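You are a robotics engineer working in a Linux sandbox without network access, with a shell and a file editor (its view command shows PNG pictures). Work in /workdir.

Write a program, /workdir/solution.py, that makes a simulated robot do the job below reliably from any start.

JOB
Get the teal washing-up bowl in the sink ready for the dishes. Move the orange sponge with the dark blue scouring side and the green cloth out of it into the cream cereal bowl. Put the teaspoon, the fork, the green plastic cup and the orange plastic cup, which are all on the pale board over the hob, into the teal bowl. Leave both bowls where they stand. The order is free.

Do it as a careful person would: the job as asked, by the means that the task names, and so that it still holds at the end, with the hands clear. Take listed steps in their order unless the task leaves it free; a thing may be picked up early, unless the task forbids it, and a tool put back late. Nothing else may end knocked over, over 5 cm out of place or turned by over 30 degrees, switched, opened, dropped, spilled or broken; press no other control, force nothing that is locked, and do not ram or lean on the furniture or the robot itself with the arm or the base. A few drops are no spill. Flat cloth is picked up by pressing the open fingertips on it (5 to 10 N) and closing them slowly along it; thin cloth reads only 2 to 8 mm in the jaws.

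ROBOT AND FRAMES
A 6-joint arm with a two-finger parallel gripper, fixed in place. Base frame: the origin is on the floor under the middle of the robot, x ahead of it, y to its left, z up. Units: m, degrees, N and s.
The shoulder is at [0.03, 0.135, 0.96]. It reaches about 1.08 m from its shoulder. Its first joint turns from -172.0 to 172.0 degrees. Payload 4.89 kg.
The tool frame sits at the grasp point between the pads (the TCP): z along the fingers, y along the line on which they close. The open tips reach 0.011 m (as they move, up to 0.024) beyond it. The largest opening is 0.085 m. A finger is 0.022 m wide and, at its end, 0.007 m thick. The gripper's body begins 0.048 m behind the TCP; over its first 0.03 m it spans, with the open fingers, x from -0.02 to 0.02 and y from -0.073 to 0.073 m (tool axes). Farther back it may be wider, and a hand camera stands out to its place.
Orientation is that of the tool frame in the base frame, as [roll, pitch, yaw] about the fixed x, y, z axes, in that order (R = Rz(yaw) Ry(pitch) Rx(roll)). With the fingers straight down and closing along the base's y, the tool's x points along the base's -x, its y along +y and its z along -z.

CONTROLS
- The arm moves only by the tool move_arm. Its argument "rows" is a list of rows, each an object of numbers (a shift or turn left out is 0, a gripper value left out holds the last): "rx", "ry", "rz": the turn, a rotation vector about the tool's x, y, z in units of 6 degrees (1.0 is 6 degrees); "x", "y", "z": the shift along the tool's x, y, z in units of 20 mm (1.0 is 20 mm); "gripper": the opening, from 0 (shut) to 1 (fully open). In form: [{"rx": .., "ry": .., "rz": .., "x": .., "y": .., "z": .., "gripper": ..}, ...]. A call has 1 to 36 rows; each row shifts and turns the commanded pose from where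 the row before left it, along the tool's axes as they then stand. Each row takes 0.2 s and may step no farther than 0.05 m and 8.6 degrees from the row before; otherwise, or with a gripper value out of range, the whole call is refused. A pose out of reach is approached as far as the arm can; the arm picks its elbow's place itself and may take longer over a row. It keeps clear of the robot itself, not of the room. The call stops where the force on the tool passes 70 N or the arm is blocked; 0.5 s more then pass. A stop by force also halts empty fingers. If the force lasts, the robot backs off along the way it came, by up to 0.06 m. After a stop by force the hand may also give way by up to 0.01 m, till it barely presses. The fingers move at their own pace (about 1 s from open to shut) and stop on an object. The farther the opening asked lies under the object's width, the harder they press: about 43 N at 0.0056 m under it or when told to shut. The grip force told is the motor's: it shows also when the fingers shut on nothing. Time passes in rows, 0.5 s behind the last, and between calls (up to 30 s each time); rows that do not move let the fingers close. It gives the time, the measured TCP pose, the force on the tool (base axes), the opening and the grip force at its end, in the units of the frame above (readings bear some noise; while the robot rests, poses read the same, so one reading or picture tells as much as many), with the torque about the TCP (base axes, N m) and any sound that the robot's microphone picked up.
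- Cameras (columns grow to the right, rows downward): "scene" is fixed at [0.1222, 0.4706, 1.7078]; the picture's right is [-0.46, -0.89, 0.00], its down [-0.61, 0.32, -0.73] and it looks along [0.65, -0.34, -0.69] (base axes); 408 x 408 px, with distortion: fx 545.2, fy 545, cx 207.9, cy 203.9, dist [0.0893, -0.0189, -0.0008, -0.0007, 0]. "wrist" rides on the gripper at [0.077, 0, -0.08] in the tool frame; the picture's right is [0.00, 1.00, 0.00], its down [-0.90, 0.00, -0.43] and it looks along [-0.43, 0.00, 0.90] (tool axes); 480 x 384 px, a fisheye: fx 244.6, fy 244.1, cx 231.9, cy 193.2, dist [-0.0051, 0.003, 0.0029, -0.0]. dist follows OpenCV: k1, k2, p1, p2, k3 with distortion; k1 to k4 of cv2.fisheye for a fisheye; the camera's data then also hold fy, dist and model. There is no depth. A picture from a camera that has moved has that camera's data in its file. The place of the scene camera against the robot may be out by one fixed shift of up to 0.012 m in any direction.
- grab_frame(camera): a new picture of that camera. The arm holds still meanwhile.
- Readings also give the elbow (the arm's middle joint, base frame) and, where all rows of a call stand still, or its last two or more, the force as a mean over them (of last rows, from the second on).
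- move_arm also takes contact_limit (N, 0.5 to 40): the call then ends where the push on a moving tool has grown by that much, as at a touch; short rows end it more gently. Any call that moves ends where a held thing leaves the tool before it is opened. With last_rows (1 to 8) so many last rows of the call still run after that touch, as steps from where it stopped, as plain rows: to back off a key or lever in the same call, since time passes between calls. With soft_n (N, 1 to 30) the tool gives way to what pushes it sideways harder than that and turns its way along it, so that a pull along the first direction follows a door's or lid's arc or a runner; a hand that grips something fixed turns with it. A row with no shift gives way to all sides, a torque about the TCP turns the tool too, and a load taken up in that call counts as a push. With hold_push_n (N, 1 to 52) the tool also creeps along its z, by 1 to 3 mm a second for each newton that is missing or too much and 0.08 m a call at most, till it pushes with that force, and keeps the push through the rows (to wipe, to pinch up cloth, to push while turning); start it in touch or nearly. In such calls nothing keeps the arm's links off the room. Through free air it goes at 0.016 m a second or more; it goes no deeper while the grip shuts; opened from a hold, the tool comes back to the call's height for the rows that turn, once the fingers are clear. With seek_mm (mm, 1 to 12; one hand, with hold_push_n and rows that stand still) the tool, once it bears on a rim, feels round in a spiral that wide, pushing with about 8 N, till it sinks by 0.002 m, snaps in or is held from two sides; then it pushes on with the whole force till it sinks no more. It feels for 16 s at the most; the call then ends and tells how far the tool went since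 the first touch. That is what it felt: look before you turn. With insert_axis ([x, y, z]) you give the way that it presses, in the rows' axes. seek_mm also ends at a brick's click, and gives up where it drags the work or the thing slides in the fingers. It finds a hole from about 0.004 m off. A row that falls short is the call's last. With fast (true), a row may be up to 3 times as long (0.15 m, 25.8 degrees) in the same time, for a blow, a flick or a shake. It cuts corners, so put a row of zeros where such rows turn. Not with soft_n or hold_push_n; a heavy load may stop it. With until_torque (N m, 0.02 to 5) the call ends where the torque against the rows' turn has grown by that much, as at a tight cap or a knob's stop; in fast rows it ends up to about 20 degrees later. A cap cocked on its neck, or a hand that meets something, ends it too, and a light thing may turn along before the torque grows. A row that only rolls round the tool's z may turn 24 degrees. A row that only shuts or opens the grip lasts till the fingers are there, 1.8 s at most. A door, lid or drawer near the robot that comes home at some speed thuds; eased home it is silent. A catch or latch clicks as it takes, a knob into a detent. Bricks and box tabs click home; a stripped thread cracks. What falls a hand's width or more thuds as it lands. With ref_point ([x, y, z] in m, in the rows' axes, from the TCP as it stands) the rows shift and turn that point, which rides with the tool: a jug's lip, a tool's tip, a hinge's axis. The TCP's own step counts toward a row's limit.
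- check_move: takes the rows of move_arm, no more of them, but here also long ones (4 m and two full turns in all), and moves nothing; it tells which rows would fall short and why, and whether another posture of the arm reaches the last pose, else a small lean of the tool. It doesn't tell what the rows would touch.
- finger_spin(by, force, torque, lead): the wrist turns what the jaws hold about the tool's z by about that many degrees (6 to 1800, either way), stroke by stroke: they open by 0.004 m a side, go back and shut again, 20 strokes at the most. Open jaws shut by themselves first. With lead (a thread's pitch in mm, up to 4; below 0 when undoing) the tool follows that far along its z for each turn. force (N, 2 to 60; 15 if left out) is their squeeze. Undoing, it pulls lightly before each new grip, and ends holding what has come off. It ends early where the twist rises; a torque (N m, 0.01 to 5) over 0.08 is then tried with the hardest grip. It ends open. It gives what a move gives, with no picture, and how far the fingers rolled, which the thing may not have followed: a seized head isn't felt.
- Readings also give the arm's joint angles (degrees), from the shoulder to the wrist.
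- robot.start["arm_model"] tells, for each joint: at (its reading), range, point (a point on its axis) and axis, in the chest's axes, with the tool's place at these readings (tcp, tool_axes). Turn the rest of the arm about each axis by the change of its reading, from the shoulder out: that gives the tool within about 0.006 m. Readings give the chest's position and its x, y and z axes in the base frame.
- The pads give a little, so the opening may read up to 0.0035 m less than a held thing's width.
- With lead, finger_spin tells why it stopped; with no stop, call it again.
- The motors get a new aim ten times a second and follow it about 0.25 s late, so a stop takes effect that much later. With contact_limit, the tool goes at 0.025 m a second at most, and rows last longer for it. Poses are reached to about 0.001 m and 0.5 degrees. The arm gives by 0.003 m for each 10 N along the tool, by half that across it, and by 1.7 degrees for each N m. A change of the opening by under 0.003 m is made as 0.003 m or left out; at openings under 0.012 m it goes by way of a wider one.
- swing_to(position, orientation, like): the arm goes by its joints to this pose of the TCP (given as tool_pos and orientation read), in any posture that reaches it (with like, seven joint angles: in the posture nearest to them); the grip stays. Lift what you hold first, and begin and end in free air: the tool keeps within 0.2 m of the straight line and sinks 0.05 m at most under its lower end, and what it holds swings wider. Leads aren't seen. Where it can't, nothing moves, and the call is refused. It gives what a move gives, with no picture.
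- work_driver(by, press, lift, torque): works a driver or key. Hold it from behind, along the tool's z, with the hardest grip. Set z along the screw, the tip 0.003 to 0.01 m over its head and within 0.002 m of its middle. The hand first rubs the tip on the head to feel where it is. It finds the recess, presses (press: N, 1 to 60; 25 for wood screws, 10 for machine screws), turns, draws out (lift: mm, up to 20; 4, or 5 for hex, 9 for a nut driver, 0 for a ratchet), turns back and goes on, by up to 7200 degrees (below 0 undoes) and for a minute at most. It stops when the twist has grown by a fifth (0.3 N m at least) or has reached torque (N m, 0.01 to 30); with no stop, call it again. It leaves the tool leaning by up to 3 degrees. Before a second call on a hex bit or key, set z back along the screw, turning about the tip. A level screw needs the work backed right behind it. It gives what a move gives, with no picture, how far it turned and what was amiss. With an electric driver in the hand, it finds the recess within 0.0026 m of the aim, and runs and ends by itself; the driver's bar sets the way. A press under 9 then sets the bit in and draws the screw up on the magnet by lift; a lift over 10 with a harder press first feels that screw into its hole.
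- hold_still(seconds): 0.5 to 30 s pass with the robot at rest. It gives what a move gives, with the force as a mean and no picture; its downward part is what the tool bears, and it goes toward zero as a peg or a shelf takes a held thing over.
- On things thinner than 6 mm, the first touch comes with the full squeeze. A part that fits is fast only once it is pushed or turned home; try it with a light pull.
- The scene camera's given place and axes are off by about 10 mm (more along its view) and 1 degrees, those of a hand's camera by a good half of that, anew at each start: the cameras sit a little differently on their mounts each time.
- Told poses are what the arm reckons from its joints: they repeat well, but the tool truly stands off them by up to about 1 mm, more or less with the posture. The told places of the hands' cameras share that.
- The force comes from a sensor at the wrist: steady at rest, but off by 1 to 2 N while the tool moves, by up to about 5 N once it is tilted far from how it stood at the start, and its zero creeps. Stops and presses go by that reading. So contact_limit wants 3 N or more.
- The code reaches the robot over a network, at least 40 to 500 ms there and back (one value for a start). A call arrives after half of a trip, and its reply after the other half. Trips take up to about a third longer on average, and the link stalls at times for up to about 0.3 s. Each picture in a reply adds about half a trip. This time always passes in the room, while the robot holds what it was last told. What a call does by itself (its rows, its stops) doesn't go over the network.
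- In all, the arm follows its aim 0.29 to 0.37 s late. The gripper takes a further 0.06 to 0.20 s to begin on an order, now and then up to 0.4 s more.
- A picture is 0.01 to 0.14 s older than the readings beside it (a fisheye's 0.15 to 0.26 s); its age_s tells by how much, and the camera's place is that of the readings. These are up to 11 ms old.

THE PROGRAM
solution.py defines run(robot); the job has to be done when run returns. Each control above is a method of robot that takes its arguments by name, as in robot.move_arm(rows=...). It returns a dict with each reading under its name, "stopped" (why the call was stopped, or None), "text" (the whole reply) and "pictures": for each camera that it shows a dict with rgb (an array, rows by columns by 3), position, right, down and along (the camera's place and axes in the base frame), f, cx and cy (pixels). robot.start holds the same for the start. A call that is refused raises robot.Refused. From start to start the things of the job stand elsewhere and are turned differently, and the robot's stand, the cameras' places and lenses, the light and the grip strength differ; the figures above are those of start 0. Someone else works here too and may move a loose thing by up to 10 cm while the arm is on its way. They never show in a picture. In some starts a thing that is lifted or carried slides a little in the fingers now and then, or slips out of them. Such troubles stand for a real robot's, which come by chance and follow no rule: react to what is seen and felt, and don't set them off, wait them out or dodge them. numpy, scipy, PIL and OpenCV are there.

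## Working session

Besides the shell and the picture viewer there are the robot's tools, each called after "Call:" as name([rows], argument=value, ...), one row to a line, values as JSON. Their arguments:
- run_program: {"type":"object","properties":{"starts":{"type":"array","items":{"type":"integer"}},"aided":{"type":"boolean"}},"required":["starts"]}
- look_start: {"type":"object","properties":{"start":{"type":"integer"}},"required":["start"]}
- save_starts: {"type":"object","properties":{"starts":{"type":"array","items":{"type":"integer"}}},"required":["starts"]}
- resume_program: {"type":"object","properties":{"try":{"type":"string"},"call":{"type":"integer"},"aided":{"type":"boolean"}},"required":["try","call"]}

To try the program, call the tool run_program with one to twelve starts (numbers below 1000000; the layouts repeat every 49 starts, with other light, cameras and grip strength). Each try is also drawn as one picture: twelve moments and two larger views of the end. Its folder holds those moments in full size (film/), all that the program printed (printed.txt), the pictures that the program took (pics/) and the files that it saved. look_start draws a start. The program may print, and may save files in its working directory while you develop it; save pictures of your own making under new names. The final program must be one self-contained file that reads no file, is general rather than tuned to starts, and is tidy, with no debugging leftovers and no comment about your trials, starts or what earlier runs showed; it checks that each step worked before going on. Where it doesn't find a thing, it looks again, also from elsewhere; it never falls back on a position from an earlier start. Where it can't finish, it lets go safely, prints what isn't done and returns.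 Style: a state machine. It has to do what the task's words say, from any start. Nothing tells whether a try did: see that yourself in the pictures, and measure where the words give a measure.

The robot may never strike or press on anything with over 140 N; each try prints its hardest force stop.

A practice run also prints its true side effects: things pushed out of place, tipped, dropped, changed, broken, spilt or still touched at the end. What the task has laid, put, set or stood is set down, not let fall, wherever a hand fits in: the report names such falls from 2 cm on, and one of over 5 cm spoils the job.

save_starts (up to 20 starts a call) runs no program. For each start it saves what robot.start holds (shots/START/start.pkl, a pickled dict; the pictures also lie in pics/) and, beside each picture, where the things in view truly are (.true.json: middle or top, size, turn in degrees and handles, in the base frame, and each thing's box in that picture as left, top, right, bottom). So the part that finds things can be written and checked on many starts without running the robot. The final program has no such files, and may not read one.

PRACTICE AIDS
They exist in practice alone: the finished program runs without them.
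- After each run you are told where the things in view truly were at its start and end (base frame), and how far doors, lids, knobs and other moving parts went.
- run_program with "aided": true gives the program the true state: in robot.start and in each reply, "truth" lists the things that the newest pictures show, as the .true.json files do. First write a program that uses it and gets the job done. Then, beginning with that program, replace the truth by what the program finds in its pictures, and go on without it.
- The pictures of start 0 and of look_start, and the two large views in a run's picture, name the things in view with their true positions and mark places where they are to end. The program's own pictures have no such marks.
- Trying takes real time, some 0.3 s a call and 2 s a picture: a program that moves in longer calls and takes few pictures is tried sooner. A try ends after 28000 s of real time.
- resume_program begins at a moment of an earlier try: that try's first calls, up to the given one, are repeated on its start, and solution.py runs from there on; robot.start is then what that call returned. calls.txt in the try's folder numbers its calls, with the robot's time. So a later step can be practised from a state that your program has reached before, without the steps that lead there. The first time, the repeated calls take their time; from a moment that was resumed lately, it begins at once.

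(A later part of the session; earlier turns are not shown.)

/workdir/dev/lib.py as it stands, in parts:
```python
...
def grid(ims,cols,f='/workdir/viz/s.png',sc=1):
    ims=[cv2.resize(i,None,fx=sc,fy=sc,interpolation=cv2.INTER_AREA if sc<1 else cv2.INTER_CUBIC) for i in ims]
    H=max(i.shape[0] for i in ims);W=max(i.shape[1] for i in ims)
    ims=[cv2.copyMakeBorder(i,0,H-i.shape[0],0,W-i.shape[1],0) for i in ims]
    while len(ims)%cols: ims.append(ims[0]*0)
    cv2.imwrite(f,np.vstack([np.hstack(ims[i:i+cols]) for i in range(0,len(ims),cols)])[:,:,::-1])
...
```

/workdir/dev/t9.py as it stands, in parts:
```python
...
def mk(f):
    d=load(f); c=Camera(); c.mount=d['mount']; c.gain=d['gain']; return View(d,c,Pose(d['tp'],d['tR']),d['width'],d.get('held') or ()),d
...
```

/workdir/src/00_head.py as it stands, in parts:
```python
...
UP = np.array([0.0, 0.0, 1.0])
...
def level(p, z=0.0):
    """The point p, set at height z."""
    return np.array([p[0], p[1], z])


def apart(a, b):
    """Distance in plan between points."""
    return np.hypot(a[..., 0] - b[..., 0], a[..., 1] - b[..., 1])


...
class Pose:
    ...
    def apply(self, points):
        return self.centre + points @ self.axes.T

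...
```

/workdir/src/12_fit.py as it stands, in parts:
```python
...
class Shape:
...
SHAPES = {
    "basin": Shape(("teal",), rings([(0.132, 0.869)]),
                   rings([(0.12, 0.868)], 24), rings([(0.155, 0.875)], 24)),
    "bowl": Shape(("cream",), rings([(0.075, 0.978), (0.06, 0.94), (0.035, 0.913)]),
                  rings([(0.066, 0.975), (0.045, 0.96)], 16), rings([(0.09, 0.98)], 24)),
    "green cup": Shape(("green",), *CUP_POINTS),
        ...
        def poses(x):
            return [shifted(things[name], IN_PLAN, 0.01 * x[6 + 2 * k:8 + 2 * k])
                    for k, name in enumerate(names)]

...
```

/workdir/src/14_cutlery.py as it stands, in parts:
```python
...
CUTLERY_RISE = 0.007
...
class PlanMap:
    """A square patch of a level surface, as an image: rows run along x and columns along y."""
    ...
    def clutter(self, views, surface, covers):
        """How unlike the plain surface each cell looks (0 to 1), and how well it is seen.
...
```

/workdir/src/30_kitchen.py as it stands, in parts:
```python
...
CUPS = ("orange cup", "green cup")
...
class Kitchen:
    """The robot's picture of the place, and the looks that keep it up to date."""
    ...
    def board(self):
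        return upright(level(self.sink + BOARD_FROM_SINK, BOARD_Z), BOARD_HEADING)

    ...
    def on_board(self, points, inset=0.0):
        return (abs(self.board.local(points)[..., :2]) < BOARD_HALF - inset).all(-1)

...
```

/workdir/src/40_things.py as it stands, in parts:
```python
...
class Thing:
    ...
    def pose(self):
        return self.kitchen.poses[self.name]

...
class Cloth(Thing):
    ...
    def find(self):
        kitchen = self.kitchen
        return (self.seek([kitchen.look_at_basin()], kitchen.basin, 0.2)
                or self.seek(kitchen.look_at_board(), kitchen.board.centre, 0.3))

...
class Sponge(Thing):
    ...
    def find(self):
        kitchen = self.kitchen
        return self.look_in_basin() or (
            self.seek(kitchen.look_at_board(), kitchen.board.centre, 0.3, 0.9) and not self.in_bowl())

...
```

```bash
cd /workdir && cat src/40_things.py
```

```text
# ------------------------------------------------------------------------------ things

def best_of(options, what):
    """The option of highest merit among (merit, option) pairs."""
    if not options:
        raise Trouble(f"no room for the hand to {what}")
    return max(options, key=lambda option: option[0])[1]


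def roominess(gap):
    """Merit of a clearance: the first millimetres count most."""
    return 20 * (1 - math.exp(-gap / 0.008))


class Thing:
    """One thing to be moved. The state machine calls find, grasp, lift, place and arrived in turn.

    find tells whether the thing lies somewhere to be picked up; arrived, whether it is in its bowl.
    """

    colours = ()
    GRIP_WIDTHS = (0.0, FULL_OPENING)
    CARRY_Z = 1.125

    def __init__(self, name, kitchen):
        self.name, self.kitchen, self.arm = name, kitchen, kitchen.arm
        self.grip_aim = self.grip_pose = None

    @property
    def pose(self):
        return self.kitchen.poses[self.name]

    def remember(self, pose):
        """Note the thing's pose, or that it is unknown; tells whether it is known."""
        self.kitchen.poses.pop(self.name, None)
        if pose:
            self.kitchen.poses[self.name] = pose
        return pose is not None

    def check_hold(self):
        low, high = self.GRIP_WIDTHS
        if not (self.arm.gripping and low < self.arm.width < high):
            raise Trouble(f"the {self.name} is not in the hand")

    def take_in_hand(self):
        """Note how the thing was gripped; from now on it moves with the hand."""
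        self.check_hold()
        self.grip_aim, self.grip_pose = self.arm.aim, self.kitchen.poses.pop(self.name, None)
        self.kitchen.carried = self

    def aim_with(self, centre, angle):
        """The aim that has the held thing's middle at this point, turned by this angle."""
        reach = self.grip_aim.point - self.grip_pose.centre
        return self.grip_aim.turned(angle).at(centre + turn(UP, angle) @ reach)

    def plan_straddle(self, spots, heading, opening, sides):
        """An aim whose fingers close across this heading on one of the spots (point, cost).

        The hand leans where reach or room call for it, with the camera on its upper side.
        """
        tree, options = self.kitchen.obstacles(self.name), []
        for (point, cost), pitch, side, flip in itertools.product(
                spots, (0, 12, -12, 24, -24, 34, -34), sides, (0, 180)):
            axes = turn(along(heading), side) @ tool_axes(heading + flip, pitch, heading)
            aim = Aim.of(point, axes)
            if axes[2, 0] > -0.1 and self.arm.reaches(aim, aim.back(0.08)):
                path = [aim.back(distance) for distance in (0.013, 0.05, 0.09)]
                gap = clearance(tree, path, opening)
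                if gap > 0:
                    options.append((roominess(gap) - cost - abs(pitch) / 6 - abs(side) / 3, aim))
        return best_of(options, f"take the {self.name}")

    def carry(self, home, plan, hover):
        """Carry the thing to a bowl and look for that bowl anew. Gives the aim to put it down at.

        plan gives that aim for the bowl's place, and hover the aim to look from.
        """
        kitchen, arm = self.kitchen, self.arm
        for _ in range(3):
            before = kitchen.poses[home].centre
            aim = plan(before)
            arm.travel(arm.within_reach(hover(aim)), self.CARRY_Z, step=0.03)
            self.check_hold()
            kitchen.follow(home, [kitchen.snap()])
            if apart(before, kitchen.poses[home].centre) < 0.015:
                return aim.by(kitchen.poses[home].centre - before)
        raise Trouble(f"the bowl for the {self.name} is not found in one place")

    def release(self, opening):
        self.arm.grip(opening)
        self.kitchen.carried = None

    def put_back(self):
        """Set the thing down where it was taken from."""
        self.arm.travel(self.arm.within_reach(self.grip_aim.by(UP * 0.06)), self.CARRY_Z)
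        self.arm.feel(self.grip_aim.by(UP * -0.01))
        self.release(min(self.arm.width + 0.025, FULL_OPENING))


class Cloth(Thing):
    colours = ("lime",)
    GRIP_WIDTHS = (0.001, 0.04)
    CARRY_Z = 1.18
    OPENING = 0.06

    def __init__(self, name, kitchen):
        super().__init__(name, kitchen)
        self.spot = None

    def patches(self, views, middle, half):
        """Patches of cloth around this place, as points a little over what they lie on."""
        spots = block(middle, half, (0.0,), 0.005)
        spots[..., 2] = self.kitchen.ground(spots) + 0.015
        return colour_blobs(views, self.colours, spots)

    def in_bowl(self, patch):
        return (apart(patch, self.kitchen.bowl) < 0.09).mean() > 0.8

    def seek(self, views, middle, half):
        """Choose a spot to pinch: near the cloth's middle, but not over a bowl's wall."""
        patch = next(iter(self.patches(views, middle, half)), ())
        if len(patch) < 120 or self.in_bowl(patch):
            return False
        spots = patch[(abs(apart(patch, self.kitchen.basin) - 0.11) > 0.055)
                      & (abs(apart(patch, self.kitchen.bowl) - 0.06) > 0.04)]
        if not len(spots):
            raise Trouble("the cloth hangs where it cannot be pressed")
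        self.spot = spots[apart(spots, patch.mean(0)).argmin()]
        return True

    def find(self):
        kitchen = self.kitchen
        return (self.seek([kitchen.look_at_basin()], kitchen.basin, 0.2)
                or self.seek(kitchen.look_at_board(), kitchen.board.centre, 0.3))

    def plan_grasp(self):
        point = self.spot + UP * 0.015
        tree, out, options = self.kitchen.obstacles(), self.arm.azimuth(point), []
        for facing, lean in itertools.product((20, -35, 45, -60, 90, 150, -150), (8, 16)):
            aim = Aim(point, out + facing - 180, lean, out)
            path = [aim.by(UP * rise) for rise in (0, 0.05, 0.1, 0.15)]
            if self.arm.reaches(*path):
                gap = clearance(tree, path, self.OPENING)
                options.append((roominess(gap) - abs(facing - 20) / 15 - lean / 4, aim))
        return best_of(options, "take the cloth")

    def grasp(self):
        """Press the open fingertips on the cloth and close them slowly along it."""
        arm, aim = self.arm, self.plan_grasp()
        arm.travel(aim.by([-0.03, 0, 0.2]), CRUISE_Z, opening=self.OPENING)
        arm.move(aim.by(UP * 0.06))
        if not arm.feel(aim.by(UP * -0.035), 4):
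            raise Trouble("the fingers met nothing where the cloth lay")
        arm.grip(*[self.OPENING] * 3, hold_push_n=7)
        arm.grip(*np.linspace(self.OPENING - 0.005, 0, 12), hold_push_n=7)
        arm.grip(0, 0)

    def lift(self):
        aim = self.grip_aim
        self.arm.move(aim.by(UP * 0.1), aim.by([-0.04, 0, 0.2]), step=0.02)

    def place(self):
        """Lower the cloth with a twist, so that it coils up inside the bowl."""
        arm, spin = self.arm, self.arm.azimuth(self.kitchen.bowl) - 160
        aim = self.carry("bowl", lambda bowl: Aim(level(bowl, 1.05), spin),
                         lambda aim: aim.by(0.09 * along(spin)).at_height(self.CARRY_Z))
        above = Aim(level(aim.point, self.CARRY_Z - 0.02), spin, 10, spin + 160)
        arm.move(arm.within_reach(above), step=0.02)
        low = aim.turned(60).at_height(BOWL_RIM_Z + 0.005)
        arm.move(aim, low, step=0.008)
        arm.feel(low.at_height(0.945), 6)
        self.release(0.026)
        arm.move(low.at_height(1.07), step=0.02)

    def arrived(self):
        patches = self.patches(self.kitchen.look_at_bowl()[:1], self.kitchen.bowl, 0.14)
        return bool(patches) and self.in_bowl(np.vstack(patches))


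class Sponge(Thing):
    colours = SHAPES["sponge"].colours
    GRIP_WIDTHS = (0.004, FULL_OPENING)
    ATTITUDES = [turn(UP, heading) @ turn([1, 0, 0], tilt)
                 for tilt, span in ((0, 90), (30, 360), (55, 360), (75, 360), (90, 180))
                 for heading in range(0, span, 15)]

    def seek(self, views, middle, half, floor):
        spots = block(middle, half, np.arange(floor, floor + 0.12, 0.008), 0.008)
        pose = find_tilted(views, SHAPES["sponge"], spots, self.ATTITUDES, 0.55)
        cup = self.kitchen.poses.get("orange cup")
        return self.remember(None if pose and cup and apart(pose.centre, cup.centre) < 0.035 else pose)

    def look_in_basin(self):
        kitchen = self.kitchen
        views = [kitchen.look_from(Aim(kitchen.way_in + shift, spin, 10, 0))
                 for shift, spin in (([-0.01, 0, 0], 75), ([0, -0.01, 0], 15))]
        return self.seek(views, kitchen.basin, 0.11, BASIN_FLOOR_Z)

    def in_bowl(self):
        return apart(self.pose.centre, self.kitchen.bowl) < 0.04

    def find(self):
        kitchen = self.kitchen
        return self.look_in_basin() or (
            self.seek(kitchen.look_at_board(), kitchen.board.centre, 0.3, 0.9) and not self.in_bowl())

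    def stance(self):
        """The middle of the top edge, the heading it leans toward, and by how much."""
        normal = self.pose.axes[:, 2] * math.copysign(1, self.pose.axes[2, 2])
        top = self.pose.centre + SPONGE_HALF[1] * unit(UP - normal * normal[2])
        return top, heading_of(-normal), math.degrees(math.asin(normal[2]))

    def plan_edge(self, point, heading, opening):
        """An aim at this point whose fingers close along the heading."""
        tree, options = self.kitchen.obstacles("sponge"), []
        for spin, lean, flip in itertools.product((90, -90), (0, 8, 16, 24), (0, 180)):
            aim = Aim(point, heading + spin, lean, heading + spin + flip)
            if self.arm.reaches(aim, aim.back(0.1)):
                gap = clearance(tree, [aim, aim.back(0.05), aim.back(0.1)], opening)
                options.append((roominess(gap) - abs(lean - 8) / 3 - abs(wrap(aim.spin)) / 60, aim))
        return best_of(options, "take the sponge")

    def approach(self, aim, opening):
        self.arm.move(aim.at(self.kitchen.way_in), aim.back(0.08), aim.by(UP * 0.025), opening=opening)

    def stand_up(self, top, heading, tilt):
        """Draw the top edge off the wall, so that a finger fits behind it."""
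        arm, aim = self.arm, self.plan_edge(top + UP * 0.021 + 0.002 * along(heading), heading, 0.0)
        self.approach(aim, 0.0)
        arm.feel(aim.by(UP * -0.003))
        pull = 2 * SPONGE_HALF[1] * math.sin(math.radians(tilt)) + 0.004
        arm.move(arm.aim.by(-pull * along(heading)), step=0.005)
        arm.move(arm.aim.by(UP * 0.02), step=0.004)
        arm.move(arm.aim.back(0.08))

    def grasp(self):
        for _ in range(3):
            top, heading, tilt = self.stance()
            if tilt > 40:
                raise Trouble("the sponge lies flat")
            if self.kitchen.ground(top + 0.033 * along(heading)) < top[2] - 0.02 or tilt < 6:
                break
            self.stand_up(top, heading, tilt)
            if not self.look_in_basin():
                raise Trouble("the sponge is no longer in sight")
        aim = self.plan_edge(top - UP * 0.003, heading, 0.05)
        self.approach(aim.by(UP * 0.01), 0.05)
        self.arm.feel(aim, 4)
        self.arm.grip(0.025)
        self.arm.grip(0.01)

    def lift(self):
        self.arm.move(self.grip_aim.by(UP * 0.03), self.grip_aim.at(self.kitchen.way_in), step=0.02)

    def plan_lay(self, bowl):
        """An aim that brings the sponge in sideways, its middle over the bowl's."""
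        tree, options = self.kitchen.obstacles("bowl"), []
        for toward, spin in itertools.product(range(-90, 136, 15), (-90, 90)):
            aim = Aim(level(bowl, 0.99) - self.SHORT * along(toward), toward + spin, 48, toward)
            path = [aim, aim.back(0.06), aim.by(UP * 0.1)]
            if self.arm.reaches(*path):
                options.append((roominess(clearance(tree, path, 0.036) - 0.015)
                                - abs(toward - 90) / 30 - abs(wrap(aim.spin)) / 30, aim))
        return best_of(options, "lay the sponge down")

    SHORT = 0.018

    def place(self):
        arm = self.arm
        aim = self.carry("bowl", self.plan_lay, lambda aim: aim.by(UP * 0.12))
        arm.move(aim.by(UP * 0.05), step=0.02)
        arm.feel(aim.by(UP * -0.008), 4)
        self.kitchen.carried = None
        upper = aim.pose.axes[:, 1] * np.sign(aim.pose.axes[2, 1])
        arm.move(arm.aim.by(0.012 * upper), step=0.003, opening=0.036)
        arm.move(arm.aim.back(0.05), step=0.01)
        self.press()

    def press(self):
        """Push the sponge down into the bowl."""
        arm, bowl = self.arm, self.kitchen.bowl
        aim = Aim(level(bowl, 1.06), arm.azimuth(bowl) + 80)
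        arm.travel(aim, 1.07, opening=0.033)
        arm.move(aim.at_height(1.035))
        arm.feel(aim.at_height(0.97), 10)
        arm.move(aim.at_height(CRUISE_Z), step=0.02)

    def arrived(self):
        views = self.kitchen.look_at_bowl()
        return self.seek(views, self.kitchen.bowl, 0.12, 0.93) and self.in_bowl()


class Cutlery(Thing):
    GRIP_WIDTHS = (0.002, 0.02)
    OPENING = 0.024
    # How high over the washing-up bowl's floor each piece rests; the fork spans wall to wall.
    RESTS_AT = {"teaspoon": 0.007, "fork": 0.04}

    def others(self, in_basin):
        """The poses of the other pieces, in the washing-up bowl or out of it."""
        return {name: pose for name, pose in self.kitchen.poses.items() if name in CUTLERY
                and name != self.name and self.kitchen.in_basin(pose.centre) == in_basin}

    def seek(self, views):
        found = self.kitchen.cutlery_on_board(views, [self.name, *self.others(in_basin=False)])
        return self.remember(found.get(self.name))

    def find(self):
        return self.name in self.kitchen.poses or self.seek(self.kitchen.look_at_board())

    def plan_grasp(self):
        """An aim at the arch of the handle, where the fingers get farthest under it."""
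        spots = [(self.pose.apply(np.array([offset, 0, 0.002])), 150 * abs(offset - 0.005))
                 for offset in (0.005, 0.015, -0.015, -0.035)]
        return self.plan_straddle(spots, heading_of(self.pose.axes[:, 0]), self.OPENING,
                                  (0, 8, -8, 15, -15))

    def grasp(self):
        arm = self.arm
        for _ in range(4):
            before = self.pose
            if not self.seek([self.kitchen.look_from(self.plan_grasp().back(0.1).at_height(1.05))]):
                raise Trouble(f"the {self.name} is no longer where it was")
            if apart(before.centre, self.pose.centre) < 0.025:
                break
        aim = self.plan_grasp()
        arm.travel(aim.back(0.085), arm.aim.point[2], opening=self.OPENING)
        arm.move(aim.back(0.04))
        touched = arm.feel(aim.back(0.006))
        tips = arm.aim.pose.apply(np.vstack(hand_parts(self.OPENING)))[:, 2].min()
        if not touched or tips > BOARD_Z + 0.006:
            raise Trouble(f"the fingers did not reach the board beside the {self.name}")
        sideways = abs(aim.pose.axes[2, 1])
        arm.move(arm.aim.by(UP * (0.002 - sideways * self.OPENING / 2)), step=0.003)
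        arm.grip(0.0)

    def lift(self):
        self.arm.move(self.grip_aim.by(UP * 0.02), self.grip_aim.back(0.08), step=0.015)

    def plan_lay(self, basin):
        """An aim that lays the piece across the middle of the bowl, leaving both sides for the cups."""
        line = next((heading_of(pose.axes[:, 0]) for pose in self.others(in_basin=True).values()), 100)
        centre = level(basin, BASIN_FLOOR_Z + self.RESTS_AT[self.name])
        tree, options = self.kitchen.obstacles(*CUTLERY), []
        for heading in range(-180, 180, 5):
            aim = self.aim_with(centre, heading - heading_of(self.grip_pose.axes[:, 0]))
            path = [aim.by(UP * rise) for rise in (0, 0.04, 0.08, 0.12)]
            if self.arm.reaches(*path):
                askew = abs(wrap(2 * (heading - line))) / 2
                merit = roominess(clearance(tree, path, self.OPENING) + 0.008) - askew / 2
                options.append((merit - 2 * (wrap(aim.spin) > 0), aim))
        return best_of(options, f"lay the {self.name} down")

    def place(self):
        arm = self.arm
        aim = self.carry("basin", self.plan_lay, lambda aim: aim.by([-0.03, 0, 0]).at_height(1.02))
        arm.move(aim.by(UP * 0.1), aim.by(UP * 0.04), step=0.025)
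        arm.feel(aim.at_height(BASIN_FLOOR_Z + 0.018))
        self.check_hold()
        self.release(self.OPENING)
        arm.move(aim.by(UP * 0.1), aim.at(self.kitchen.way_in), step=0.025)

    def arrived(self):
        kitchen = self.kitchen
        view = kitchen.look_at_basin()
        plan = PlanMap(level(kitchen.basin, BASIN_FLOOR_Z + self.RESTS_AT[self.name]), 0.125)
        steel, seen = plan.steel(view, apart(plan.points, kitchen.basin) < 0.12)
        cups = sum(kitchen.in_basin(kitchen.poses[cup].centre) for cup in CUPS if cup in kitchen.poses)
        found = plan.find_cutlery([self.name], steel, seen, 0.36 - 0.06 * cups)
        return self.remember(found.get(self.name))


class Cup(Thing):
    GRIP_WIDTHS = (0.055, 0.08)
    GRIP_POINT = np.array([0, 0, 0.028])
    LYING = [turn(UP, heading) @ turn([0, 1, 0], 84) for heading in range(0, 360, 20)]

    @property
    def colours(self):
        return SHAPES[self.name].colours

    @property
    def standing(self):
        return self.pose.axes[2, 2] > 0.7

    def seek(self, views, middle, half, floor):
        """Look for the cup standing on this floor, and failing that, lying on it."""
        shape = SHAPES[self.name]
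        spots = plan_grid(level(middle, floor + CUP_HEIGHT / 2), half, half, 0.01)
        lying = block(middle, half, (floor + 0.032,), 0.006)
        return self.remember(find_upright(views, shape, spots, 0.55)
                             or find_tilted(views, shape, lying, self.LYING, 0.55))

    def find(self):
        kitchen = self.kitchen
        return (self.name in kitchen.poses
                or self.seek(kitchen.look_at_board(), kitchen.board.centre, 0.22, BOARD_Z))

    @staticmethod
    def hover(aim):
        return aim.back(0.06).by(UP * 0.02)

    def plan_grasp(self):
        """An aim at the cup just under its rim."""
        point = self.pose.apply(self.GRIP_POINT)
        if not self.standing:
            return self.plan_straddle([(level(point, BOARD_Z + 0.033), 0)],
                                      heading_of(self.pose.axes[:, 2]), FULL_OPENING, (0, 12, -12))
        tree, out, options = self.kitchen.obstacles(self.name), self.arm.azimuth(point), []
        for side, lean in itertools.product((8, 20, 35, 55, 75, -30, -50, -70), range(20, 51, 5)):
            aim = Aim(point, out + side - 180, lean, out + side)
            path = [aim, aim.back(0.04), self.hover(aim), aim.by([-0.02, 0, 0.04])]
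            if self.arm.reaches(*path):
                gap = clearance(tree, path, FULL_OPENING)
                options.append((roominess(gap) - abs(lean - 25) / 3 - abs(side) / 20, aim))
        return best_of(options, f"take the {self.name}")

    def grasp(self):
        arm = self.arm
        for _ in range(4):
            before = self.pose
            view = self.kitchen.look_from(self.hover(self.plan_grasp()).at_height(1.065))
            if not self.seek([view], before.centre, 0.12, BOARD_Z):
                raise Trouble(f"the {self.name} is no longer where it was")
            if apart(before.centre, self.pose.centre) < 0.008:
                break
        aim = self.plan_grasp()
        arm.move(aim.back(0.06), step=0.02)
        if arm.feel(aim, 4):
            raise Trouble(f"the fingers touched something on their way to the {self.name}")
        arm.grip(0.07)
        arm.grip(0.066)

    def lift(self):
        self.arm.move(self.grip_aim.by(UP * 0.01), self.grip_aim.by([-0.02, 0, 0.04]), step=0.015)

    def plan_stand(self, basin):
        """An aim that sets the cup on the bowl's floor, clear of what is there; far side first."""
        kitchen, options = self.kitchen, []
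        tree, contents = kitchen.obstacles(), kitchen.obstacles("basin")
        radii, heights = np.linspace(*CUP_WALL, 11).T
        for side in range(-172, 180, 20):
            angle = self.arm.azimuth(basin) + side - self.grip_aim.spin + 180
            axes = turn(UP, angle) @ self.grip_pose.axes
            hull, spine = SHAPES[self.name].hull @ axes.T, np.outer(heights, axes[:, 2])
            for heading, radius in itertools.product(range(0, 360, 15), (0.042, 0.049)):
                centre = level(basin) + radius * along(heading)
                centre[2] = (kitchen.ground(centre + hull) - hull[:, 2]).max()
                room = (contents.query(centre + spine)[0] - radii).min()
                aim = self.aim_with(centre, angle)
                path = [aim, aim.by(UP * 0.05), aim.by(UP * 0.11), aim.back(0.05)]
                if room > -0.02 and self.arm.reaches(aim, path[2]):
                    merit = 2 * roominess(room) + roominess(clearance(tree, path, FULL_OPENING) + 0.008)
                    options.append((merit + 6 * along(heading)[0] - abs(side) / 20 - 500 * centre[2], aim))
        return best_of(options, f"set the {self.name} down")

    def place(self):
        arm = self.arm
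        aim = self.carry("basin", self.plan_stand,
                         lambda aim: aim.at(self.kitchen.way_in + [-0.03, 0.01, 0.05]))
        arm.move(aim.by(UP * 0.11), aim.by(UP * 0.05), step=0.02)
        arm.feel(aim.by(UP * -0.015))
        self.check_hold()
        self.release(FULL_OPENING)
        arm.move(arm.aim.back(0.05), arm.aim.back(0.06).by(UP * 0.07), step=0.015)

    def arrived(self):
        view = self.kitchen.look_at_basin()
        return self.seek([view], self.kitchen.basin, 0.08, BASIN_FLOOR_Z)
```

```bash
cd /workdir && cat dev/wrap.py dev/lib.py dev/t9.py dev/t14.py dev/lg.sh dev/scan.py
```

```text
# ---- development wrapper
import pickle, time, traceback, os, builtins
NAMES = {'scouring sponge': 'sponge', 'cereal bowl': 'bowl', 'microfibre cloth': 'cloth', 'teaspoon': 'spoon', 'washing-up bowl': 'basin', 'fork': 'fork', 'plastic cup': 'cup'}
def instrument(robot):
    log = open('log.txt', 'w'); n = [0]; calls = [0]; last = {}; box = {}
    def say(*a):
        builtins.print(*a, file=log); log.flush()
    globals()['say'] = say
    globals()['print'] = lambda *a: (say('#', *a), builtins.print(str(a[0])[:70]) if isinstance(a[0], str) and (a[0].split(':')[0].isupper() or a[0].startswith(('Not done', 'The job'))) else None)
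    def moved(t):
        seen = last.setdefault(t['name'], [])
        if any(np.linalg.norm(np.array(t['centre']) - c) < 0.004 for c in (seen if 'cup' in t['name'] else seen[-1:])): return False
        seen.append(np.array(t['centre'])); return True
    class Proxy:
        def __getattr__(self, name):
            f = getattr(robot, name)
            if name in ('start', 'Refused'): return f
            def call(**kw):
                r = f(**kw); calls[0] += 1; job = box['job']; k = job.kitchen
                if name != 'grab_frame':
                    say(calls[0], name, len(kw.get('rows', [])), {k: v for k, v in kw.items() if k != 'rows'}, 't', r['t'], r['tool_pos'], 'F', r['ft_force'], 'w', r['width'], r['grasp_force'], (r['stopped'] or '')[:70], [l for l in r['text'].split('\n') if 'sound' in l.lower() or 'heard' in l.lower()] or '')
                else:
                    n[0] += 1; cam = kw['camera']; d = dict(r['pictures'][cam])
                    d.update(tp=k.arm.aim.point, tR=k.arm.aim.pose.axes, width=k.arm.width, truth=r.get('truth'), mount=k.camera.mount, gain=k.camera.gain, held=k.carried.colours if k.carried else (), sink=k.sink, poses={n: (p.centre, p.axes) for n, p in k.poses.items()})
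                    pickle.dump(d, open(f'f{n[0]:02d}_{cam}.pkl', 'wb')); box['truth'] = r.get('truth')
                    say(calls[0], 'picture', n[0], cam, *[f"| {NAMES[t['name']]} {t['centre']} {t.get('yaw', '')} {t.get('tilt', '')}" for t in (r.get('truth') or []) if t['name'] in NAMES and moved(t)])
                return r
            return call
    job = box['job'] = Job(Proxy()); job.box = box
    old = Thing.take_in_hand
    def take(self):
        a = self.arm.aim; p = self.kitchen.poses.get(self.name)
        say('# grip', self.name, a.point.round(4), round(a.spin), round(a.lean), round(a.toward), 'pose', p and (p.centre.round(4), round(heading_of(p.axes[:, 0])))); old(self)
    Thing.take_in_hand = take
    return job
def experiment(job): job.run()
def run(robot):
    job = instrument(robot); say('# cwd', os.getcwd())
    try: experiment(job)
    except Exception: builtins.print(traceback.format_exc()[-900:]); say(traceback.format_exc())
import glob,pickle,json,sys,time
exec(''.join(open(f).read() for f in sorted(glob.glob('/workdir/src/*.py'))))
def load(f): return pickle.load(open(f,'rb'))
def mkview(d,cam): return View(d,cam,Pose(d['tp'],d['tR']),d['width'])
def grid(ims,cols,f='/workdir/viz/s.png',sc=1):
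    ims=[cv2.resize(i,None,fx=sc,fy=sc,interpolation=cv2.INTER_AREA if sc<1 else cv2.INTER_CUBIC) for i in ims]
    H=max(i.shape[0] for i in ims);W=max(i.shape[1] for i in ims)
    ims=[cv2.copyMakeBorder(i,0,H-i.shape[0],0,W-i.shape[1],0) for i in ims]
    while len(ims)%cols: ims.append(ims[0]*0)
    cv2.imwrite(f,np.vstack([np.hstack(ims[i:i+cols]) for i in range(0,len(ims),cols)])[:,:,::-1])
PAL=dict(teal=(0,200,200),blue=(0,0,255),green=(0,160,0),lime=(130,255,0),orange=(255,120,0),cream=(255,255,120))
def classes(v):
    im=(v.picture['rgb']*.35).astype(np.uint8)
    for c,p in PAL.items(): im[v.mask((c,))>0]=p
    im[v.clear==0]=v.picture['rgb'][v.clear==0]//2+np.array([70,0,70],np.uint8)
    return im
SURVEYS=[0,6,9,11,13,14,20,22,31,40,44,48]
def survey(s):
    st=load(f'/workdir/runs/014_start{s}/start.pkl'); ds=[load(f) for f in sorted(glob.glob(f'/workdir/runs/014_start{s}/f*.pkl'))]
    T={}
    for d in ds:
        for t in d['truth']:
            n=t['name']
            if n=='plastic cup': n='orange' if t['centre'][1]-[x for x in st['truth'] if x['name']=='washing-up bowl'][0]['centre'][1]<.39 else 'green'
            T[n]=t
    return st,ds,T
def balance(v,W):
    P=level(W+BOARD_FROM_SINK,BOARD_Z)+corners(np.linspace(-.15,.1,12),np.linspace(-.05,.15,12),[0])
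    c=v.sample(v.rgb,v.project(P)); return 1/np.median(c/c.mean(1,keepdims=True),0)
def draw(im,v,shape,pose,col=(255,255,0),sc=1):
    for q in v.project(pose.apply(outline(v,shape,pose)[0])): cv2.circle(im,tuple(((q+.5)*sc).astype(int)),1,col,-1)
exec(open('/workdir/dev/lib.py').read())
def mk(f):
    d=load(f); c=Camera(); c.mount=d['mount']; c.gain=d['gain']; return View(d,c,Pose(d['tp'],d['tR']),d['width'],d.get('held') or ()),d
if __name__=='__main__':
    ims=[]
    for f in ['017_start1/f35','017_start1/f36','017_start1/f46']:
        v,d=mk(f'/workdir/runs/{f}_wrist.pkl'); ims+=[d['rgb'],classes(v)]
    grid(ims,2)
exec(open('/workdir/dev/t9.py').read().split("if __name__")[0])
ims=[]
for f in sys.argv[1:]:
    v,d=mk(f'/workdir/runs/{f}_wrist.pkl'); ims+=[(v.rgb*255).clip(0,255).astype(np.uint8),classes(v)]
    T=[t for t in d['truth'] or [] if t['name']=='cereal bowl']
    if T:
        P=v.project(level(T[0]['centre'])+rings([(.066,.975),(.073,.98)],16)); hsv=v.sample(cv2.cvtColor(v.rgb,cv2.COLOR_RGB2HSV),P); print(f,d['gain'].round(2),np.median(hsv[:16],0).round(2),np.median(hsv[16:],0).round(2))
grid(ims,4,sc=.7)
#!/bin/bash
# lg.sh run pattern before after
grep -B${3:-6} -A${4:-4} -E "$2" /workdir/runs/$1/log.txt | sed 's/move_arm //; s/np.float64//g; s/array//g; s/stopped in row/@/; s/the force on the tool.*/TOUCH/; s/the held thing left.*/LEFT/; s/ {} / /; s/contact_limit/cl/' | cut -c1-190
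import sys,glob,re
for f in sorted(glob.glob(f'/workdir/runs/{sys.argv[1]}_start*/log.txt'),key=lambda f:int(f.split('start')[1].split('/')[0])):
    print('==',f.split('/')[-2],end=' '); cur='survey'; first=set()
    for l in open(f):
        if l.startswith('# Moving'): cur=l[13:].strip(' .\n'); print(f'\n  {cur}:',end='')
        elif re.match(r'# [A-Z]{4,}:',l): print(' !!'+l[2:].strip().replace('stopped in row','@').replace('the held thing left the tool; the commanded pose is now the measured one','LEFT')[:60],end='')
        elif ' picture ' in l:
            for m in re.finditer(r'\| +([a-z ]+?) \[([^\]]*)\] *(\S*) *(\d*)',l):
                n=m.group(1)
                if cur=='survey' and (n not in first or 'cup' in n): first.add(n); continue
                print(f" p{l.split()[2]} {n[-4:]}[{m.group(2).replace('0.','.').replace(',','')}]{m.group(4)}",end='')
    print()
```

```bash
cd /workdir && grep -E "picture|^#" runs/019_start63/log.txt | cut -c1-200 | head -150; ls runs/019_start63
```

```text
# cwd /workdir/runs/019_start63
# variant 3
1 picture 1 wrist | sponge [0.945, -0.179, 0.819]   | bowl [0.799, 0.206, 0.946] -92.0 0 | cloth [0.924, -0.088, 0.792]   | spoon [0.965, 0.302, 0.919] 176.0 0 | basin [0.916, -0.111, 0.824] -87.0 0 |
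4 picture 2 wrist
5 picture 3 wrist
7 picture 4 wrist
9 picture 5 wrist
11 picture 6 wrist
13 picture 7 wrist
# Moving the cloth.
15 picture 8 wrist
# grip cloth [ 0.9157 -0.0991  0.8059] -167 8 -4 pose None
24 picture 9 wrist | cloth [0.729, 0.156, 1.105]  
31 picture 10 wrist | cloth [0.802, 0.202, 0.959]  
33 picture 11 wrist
# Moving the sponge.
35 picture 12 wrist
37 picture 13 wrist
44 picture 14 wrist | sponge [0.94, -0.166, 0.82]  
46 picture 15 wrist
# grip sponge [ 0.9396 -0.1676  0.86  ] 23 8 21 pose (array([ 0.939 , -0.1657,  0.8215]), 23)
53 picture 16 wrist | sponge [0.796, 0.224, 1.083]  
64 picture 17 wrist | sponge [0.795, 0.221, 0.982]   | bowl [0.801, 0.214, 0.946] -90.0 0 | cloth [0.802, 0.209, 0.948]  
66 picture 18 wrist
# Moving the teaspoon.
69 picture 19 wrist
# GRASP: the teaspoon is no longer where it was
# Moving the teaspoon.
73 picture 20 wrist
75 picture 21 wrist
77 picture 22 wrist
80 picture 23 wrist
# GRASP: the teaspoon is no longer where it was
# Moving the teaspoon.
84 picture 24 wrist
86 picture 25 wrist
88 picture 26 wrist
91 picture 27 wrist
# GRASP: the teaspoon is no longer where it was
# Moving the teaspoon.
95 picture 28 wrist
97 picture 29 wrist
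99 picture 30 wrist
102 picture 31 wrist
# GRASP: the teaspoon is no longer where it was
# Moving the teaspoon.
106 picture 32 wrist
108 picture 33 wrist
110 picture 34 wrist
113 picture 35 wrist
# GRASP: the teaspoon is no longer where it was
# Moving the teaspoon.
117 picture 36 wrist
119 picture 37 wrist
121 picture 38 wrist
124 picture 39 wrist
# GRASP: the teaspoon is no longer where it was
# Moving the fork.
127 picture 40 wrist
# grip fork [0.7351 0.3612 0.9379] 24 0 80 pose (array([0.7388, 0.3624, 0.919 ]), -156)
135 picture 41 wrist | fork [0.88, -0.093, 1.007] 101.0 0
141 picture 42 wrist | basin [0.914, -0.106, 0.824] -88.0 0 | fork [0.913, -0.096, 0.806] 100.0 14
# VERIFY: the fork is not seen in its bowl
# Moving the fork.
143 picture 43 wrist
145 picture 44 wrist
147 picture 45 wrist
150 picture 46 wrist
# grip fork [0.9634 0.3027 0.9394] 177 34 -3 pose (array([0.9893, 0.3009, 0.919 ]), 177)
158 picture 47 wrist | spoon [0.881, -0.083, 0.998] 100.0 2
165 picture 48 wrist | spoon [0.913, -0.091, 0.809] 100.0 16
# VERIFY: the fork is not seen in its bowl
# Moving the fork.
167 picture 49 wrist
169 picture 50 wrist
171 picture 51 wrist
173 picture 52 wrist
# VERIFY: the fork is not seen in its bowl
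# Moving the fork.
175 picture 53 wrist
177 picture 54 wrist
179 picture 55 wrist
181 picture 56 wrist
# VERIFY: the fork is not seen in its bowl
# Moving the fork.
183 picture 57 wrist
185 picture 58 wrist
187 picture 59 wrist
189 picture 60 wrist
# VERIFY: the fork is not seen in its bowl
# Moving the fork.
191 picture 61 wrist
193 picture 62 wrist
195 picture 63 wrist
197 picture 64 wrist
# VERIFY: the fork is not seen in its bowl
# Moving the green cup.
199 picture 65 wrist
# grip green cup [0.9131 0.4483 0.9901] -144 25 36 pose (array([0.913 , 0.4489, 0.962 ]), 0)
206 picture 66 wrist | cup [0.854, -0.096, 1.023] -139.0 0
212 picture 67 wrist | cup [0.954, -0.106, 0.824] -139.0 0
# Moving the orange cup.
214 picture 68 wrist
# grip orange cup [0.9892 0.2101 0.9901] -159 25 21 pose (array([0.9888, 0.2108, 0.962 ]), 0)
221 picture 69 wrist
227 picture 70 wrist | cup [0.865, -0.107, 0.824] 164.0 0
229 picture 71 wrist
231 picture 72 wrist
233 picture 73 wrist
235 picture 74 wrist
237 picture 75 wrist
239 picture 76 wrist
# Moving the teaspoon.
241 picture 77 wrist
243 picture 78 wrist
245 picture 79 wrist
247 picture 80 wrist
# Moving the fork.
249 picture 81 wrist
251 picture 82 wrist
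253 picture 83 wrist
255 picture 84 wrist
257 picture 85 wrist
259 picture 86 wrist
261 picture 87 wrist
263 picture 88 wrist
265 picture 89 wrist
267 picture 90 wrist
269 picture 91 wrist
271 picture 92 wrist
# The job is done.
calls.txt
f01_wrist.pkl
f02_wrist.pkl
f03_wrist.pkl
f04_wrist.pkl
f05_wrist.pkl
f06_wrist.pkl
f07_wrist.pkl
f08_wrist.pkl
f09_wrist.pkl
f10_wrist.pkl
f11_wrist.pkl
f12_wrist.pkl
f13_wrist.pkl
f14_wrist.pkl
f15_wrist.pkl
f16_wrist.pkl
f17_wrist.pkl
f18_wrist.pkl
f19_wrist.pkl
f20_wrist.pkl
f21_wrist.pkl
f22_wrist.pkl
f23_wrist.pkl
f24_wrist.pkl
f25_wrist.pkl
f26_wrist.pkl
f27_wrist.pkl
f28_wrist.pkl
f29_wrist.pkl
f30_wrist.pkl
f31_wrist.pkl
f32_wrist.pkl
f33_wrist.pkl
f34_wrist.pkl
f35_wrist.pkl
f36_wrist.pkl
f37_wrist.pkl
f38_wrist.pkl
f39_wrist.pkl
f40_wrist.pkl
f41_wrist.pkl
f42_wrist.pkl
f43_wrist.pkl
f44_wrist.pkl
f45_wrist.pkl
f46_wrist.pkl
f47_wrist.pkl
f48_wrist.pkl
f49_wrist.pkl
f50_wrist.pkl
f51_wrist.pkl
f52_wrist.pkl
f53_wrist.pkl
f54_wrist.pkl
f55_wrist.pkl
f56_wrist.pkl
f57_wrist.pkl
f58_wrist.pkl
f59_wrist.pkl
f60_wrist.pkl
f61_wrist.pkl
f62_wrist.pkl
f63_wrist.pkl
f64_wrist.pkl
f65_wrist.pkl
f66_wrist.pkl
f67_wrist.pkl
f68_wrist.pkl
f69_wrist.pkl
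f70_wrist.pkl
f71_wrist.pkl
f72_wrist.pkl
f73_wrist.pkl
f74_wrist.pkl
f75_wrist.pkl
f76_wrist.pkl
f77_wrist.pkl
f78_wrist.pkl
f79_wrist.pkl
f80_wrist.pkl
f81_wrist.pkl
f82_wrist.pkl
f83_wrist.pkl
f84_wrist.pkl
f85_wrist.pkl
f86_wrist.pkl
f87_wrist.pkl
f88_wrist.pkl
f89_wrist.pkl
f90_wrist.pkl
f91_wrist.pkl
f92_wrist.pkl
film
film.png
log.txt
pics
printed.txt
solution.py
```

```bash
cd /workdir && cat > dev/t18.py <<'EOF'
exec(open('/workdir/dev/t9.py').read().split("if __name__")[0])
def kit(d):
    k=Kitchen.__new__(Kitchen); k.sink=d['sink']; k.poses={n:Pose(*p) for n,p in d['poses'].items()}; k.carried=None; return k
def g3(a): return (np.clip(a,0,1)[::-1,::-1,None]*np.ones(3)*255).astype(np.uint8)
def boardmap(k,views):
    plan = PlanMap(k.board.centre + UP * CUTLERY_RISE, 0.21)
    covers = [pose.apply(SHAPES[name].hull) for name, pose in k.poses.items() if name in ("bowl",) + CUPS]
    odd, seen = plan.clutter(views, k.on_board(plan.points, 0.006), covers)
    im=g3(odd*seen); im[seen[::-1,::-1]==0]=(60,0,60)
    return plan,odd,seen,im
def basinmap(k,v,z):
    plan = PlanMap(level(k.basin, z), 0.125)
    steel, seen = plan.steel(v, apart(plan.points, k.basin) < 0.12)
    im=g3(steel*seen); im[seen[::-1,::-1]==0]=(60,0,60)
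    return plan,steel,seen,im
if __name__=='__main__':
    ims=[]
    v,d=mk('/workdir/runs/019_start63/f19_wrist.pkl'); k=kit(d); plan,odd,seen,im=boardmap(k,[v]); ims+=[d['rgb'],im]
    print(k.poses['teaspoon'].centre, plan.find('teaspoon',odd,seen), k.sink)
    v,d=mk('/workdir/runs/019_start63/f42_wrist.pkl'); k=kit(d); plan,odd,seen,im=basinmap(k,v,.814); ims+=[d['rgb'],im]
    print(plan.find('fork',odd,seen))
    grid(ims,2,sc=1.3)
EOF
python3 dev/t18.py
```

```text
[0.96384198 0.30241358 0.919     ] (np.float32(0.45492736), Pose(centre=array([0.96384198, 0.30091358, 0.919     ]), axes=array([[-0.99756405, -0.06975647,  0.        ],
       [ 0.06975647, -0.99756405,  0.        ],
       [ 0.        ,  0.        ,  1.        ]]))) [ 0.91484198 -0.11058642  0.        ]
(np.float32(0.34911016), Pose(centre=array([ 0.91439761, -0.11130784,  0.814     ]), axes=array([[-0.15643447, -0.98768834,  0.        ],
       [ 0.98768834, -0.15643447,  0.        ],
       [ 0.        ,  0.        ,  1.        ]])))
```

View /workdir/viz/s.png

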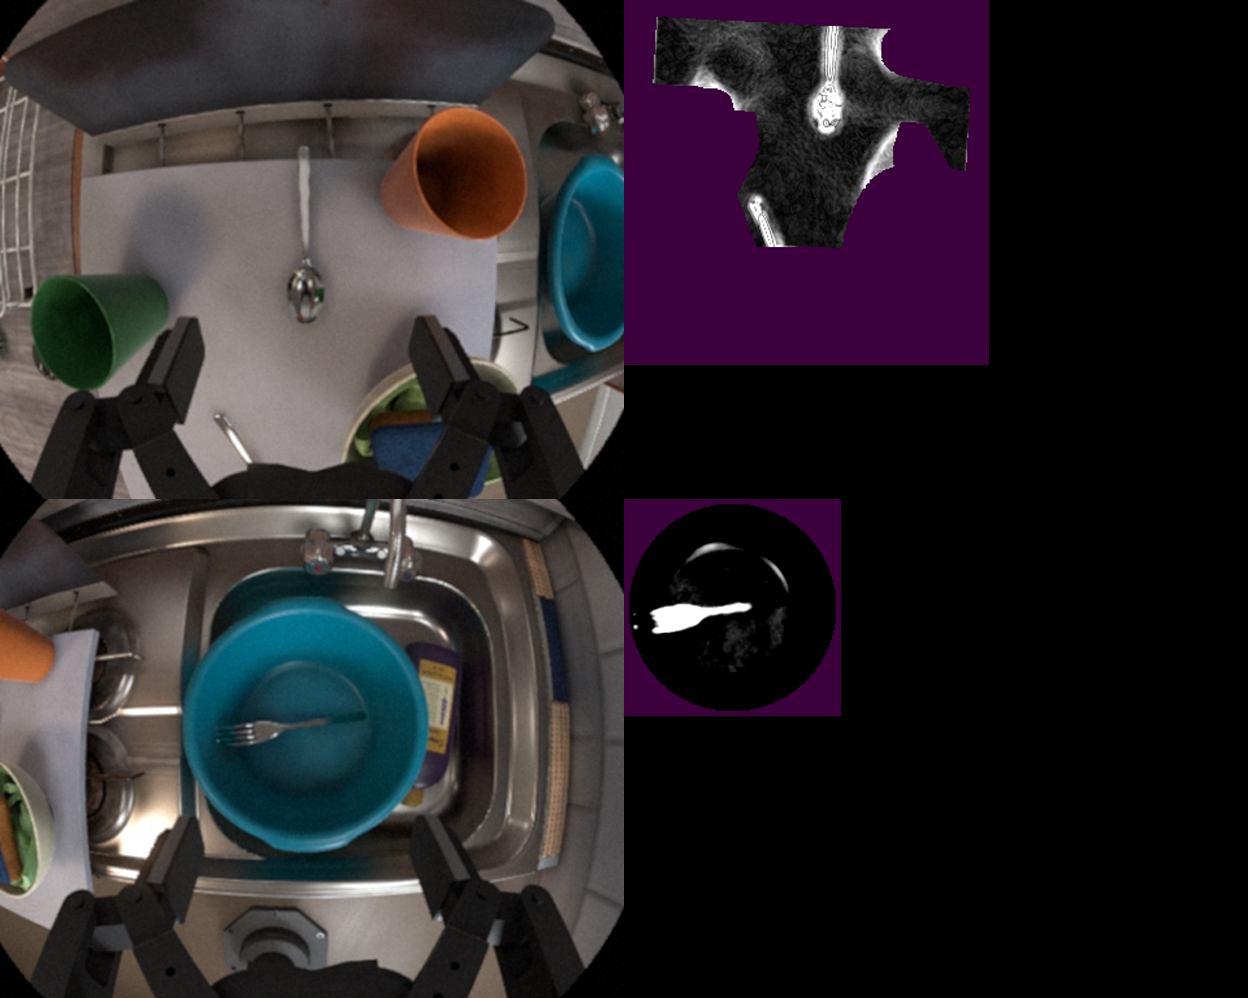

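```bash
cd /workdir && dev/lg.sh 019_start89 'GRASP:' 9 12; grep -E "picture" runs/019_start66/log.txt | tail -12 | cut -c1-150; grep -l "left the tool" runs/*/log.txt | wc -l;  for f in $(grep -l "left the tool" runs/*/log.txt); do echo $f $(grep -B400 "left the tool" $f | grep -E "^# Moving|left the tool" | grep -B1 "left the tool" | grep Moving | tr '\n' ' '); done
```

```text
# Moving the fork.
85 29 t 213.0 [0.6977, 0.5024, 1.0517] F [0.6, -0.1, 0.1] w 0.0851 0.1  
86 picture 22 wrist
87 5 t 216.6 [0.7, 0.5014, 1.0062] F [0.2, 0.1, 0.2] w 0.0237 0.0  
88 3 t 218.0 [0.6991, 0.502, 0.961] F [-0.3, -0.4, 0.0] w 0.0237 0.0  
89 7 {'cl': 3.0} t 220.2 [0.6991, 0.502, 0.9357] F [0.5, 0.1, 0.9] w 0.0237 0.0 @ 7: TOUCH
90 2 t 221.5 [0.699, 0.502, 0.9377] F [0.1, 0.2, -0.3] w 0.0237 0.2  
91 1 t 223.2 [0.6991, 0.5021, 0.9377] F [-0.3, -0.5, -0.4] w 0.0 18.1  
# grip fork [0.6991 0.5021 0.9377] -1 0 63 pose (([0.6943, 0.5018, 0.919 ]), -1)
# GRASP: the fork is not in the hand
92 11 t 226.3 [0.6956, 0.4988, 1.1197] F [-0.4, 0.2, -0.4] w 0.0 17.9  
# Moving the fork.
93 26 t 233.6 [0.7014, 0.1861, 1.1411] F [0.7, -0.2, -0.3] w 0.0851 0.1  
94 picture 23 wrist | fork [0.668, 0.421, 0.923] -10.0 0
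95 8 t 236.6 [0.7262, 0.3693, 1.1403] F [1.2, -2.1, -0.1] w 0.0851 0.1  
96 picture 24 wrist
97 7 t 239.4 [0.5882, 0.3367, 1.1404] F [1.1, -1.4, 0.1] w 0.0851 0.0  
98 picture 25 wrist
99 23 t 245.9 [0.6746, 0.4232, 1.0499] F [-0.1, -0.7, -0.4] w 0.0851 0.0  
100 picture 26 wrist
101 5 t 249.4 [0.6756, 0.4237, 1.0061] F [0.0, -0.3, 0.1] w 0.0244 0.0  
102 3 t 250.9 [0.6749, 0.4231, 0.9606] F [0.3, -0.5, -0.4] w 0.0244 0.0  
175 picture 51 wrist
177 picture 52 wrist
179 picture 53 wrist
181 picture 54 wrist
183 picture 55 wrist
185 picture 56 wrist
187 picture 57 wrist
189 picture 58 wrist
191 picture 59 wrist
193 picture 60 wrist
195 picture 61 wrist
197 picture 62 wrist
8
runs/016_start0/log.txt # Moving the fork. # Moving the fork.
runs/017_start1/log.txt # Moving the sponge.
runs/017_start10/log.txt # Moving the sponge.
runs/017_start12/log.txt # Moving the sponge.
runs/017_start2/log.txt # Moving the sponge.
runs/017_start3/log.txt # Moving the sponge. # Moving the fork.
runs/017_start5/log.txt # Moving the sponge.
runs/017_start8/log.txt # Moving the sponge.
```

```bash
cd /workdir && grep -E "picture|^# [A-Z]" runs/019_start66/log.txt | cut -c1-120 | sed -n '24,60p'; python3 dev/t14.py 019_start66/f10 019_start66/f17 019_start66/f31 019_start66/f32
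```

```text
85 picture 21 wrist | spoon [0.915, -0.115, 0.781] -81.0 0
# Moving the fork.
88 picture 22 wrist
97 picture 23 wrist | fork [0.886, -0.109, 1.007] 100.0 7
103 picture 24 wrist | fork [0.914, -0.111, 0.818] 101.0 10
# Moving the green cup.
105 picture 25 wrist
112 picture 26 wrist | cup [0.855, -0.101, 1.019] -83.0 1
118 picture 27 wrist | cup [0.966, -0.111, 0.824] -83.0 0
# Moving the orange cup.
120 picture 28 wrist
127 picture 29 wrist
133 picture 30 wrist | cup [0.868, -0.11, 0.824] 118.0 0
135 picture 31 wrist
137 picture 32 wrist
139 picture 33 wrist
141 picture 34 wrist
143 picture 35 wrist
145 picture 36 wrist
147 picture 37 wrist
149 picture 38 wrist
# Moving the cloth.
151 picture 39 wrist
153 picture 40 wrist
155 picture 41 wrist
157 picture 42 wrist
159 picture 43 wrist
161 picture 44 wrist
# VERIFY: the cloth is not seen in its bowl
# Moving the cloth.
163 picture 45 wrist
165 picture 46 wrist
167 picture 47 wrist
169 picture 48 wrist
171 picture 49 wrist
173 picture 50 wrist
# VERIFY: the cloth is not seen in its bowl
019_start66/f10 [0.95 1.02 1.03] [63.23  0.31  0.31] [58.83  0.19  0.48]
019_start66/f17 [0.95 1.02 1.03] [58.56  0.32  0.3 ] [49.12  0.2   0.5 ]
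019_start66/f31 [0.95 1.02 1.03] [56.64  0.32  0.3 ] [52.46  0.21  0.48]
019_start66/f32 [0.95 1.02 1.03] [56.43  0.32  0.37] [52.42  0.15  0.55]
```

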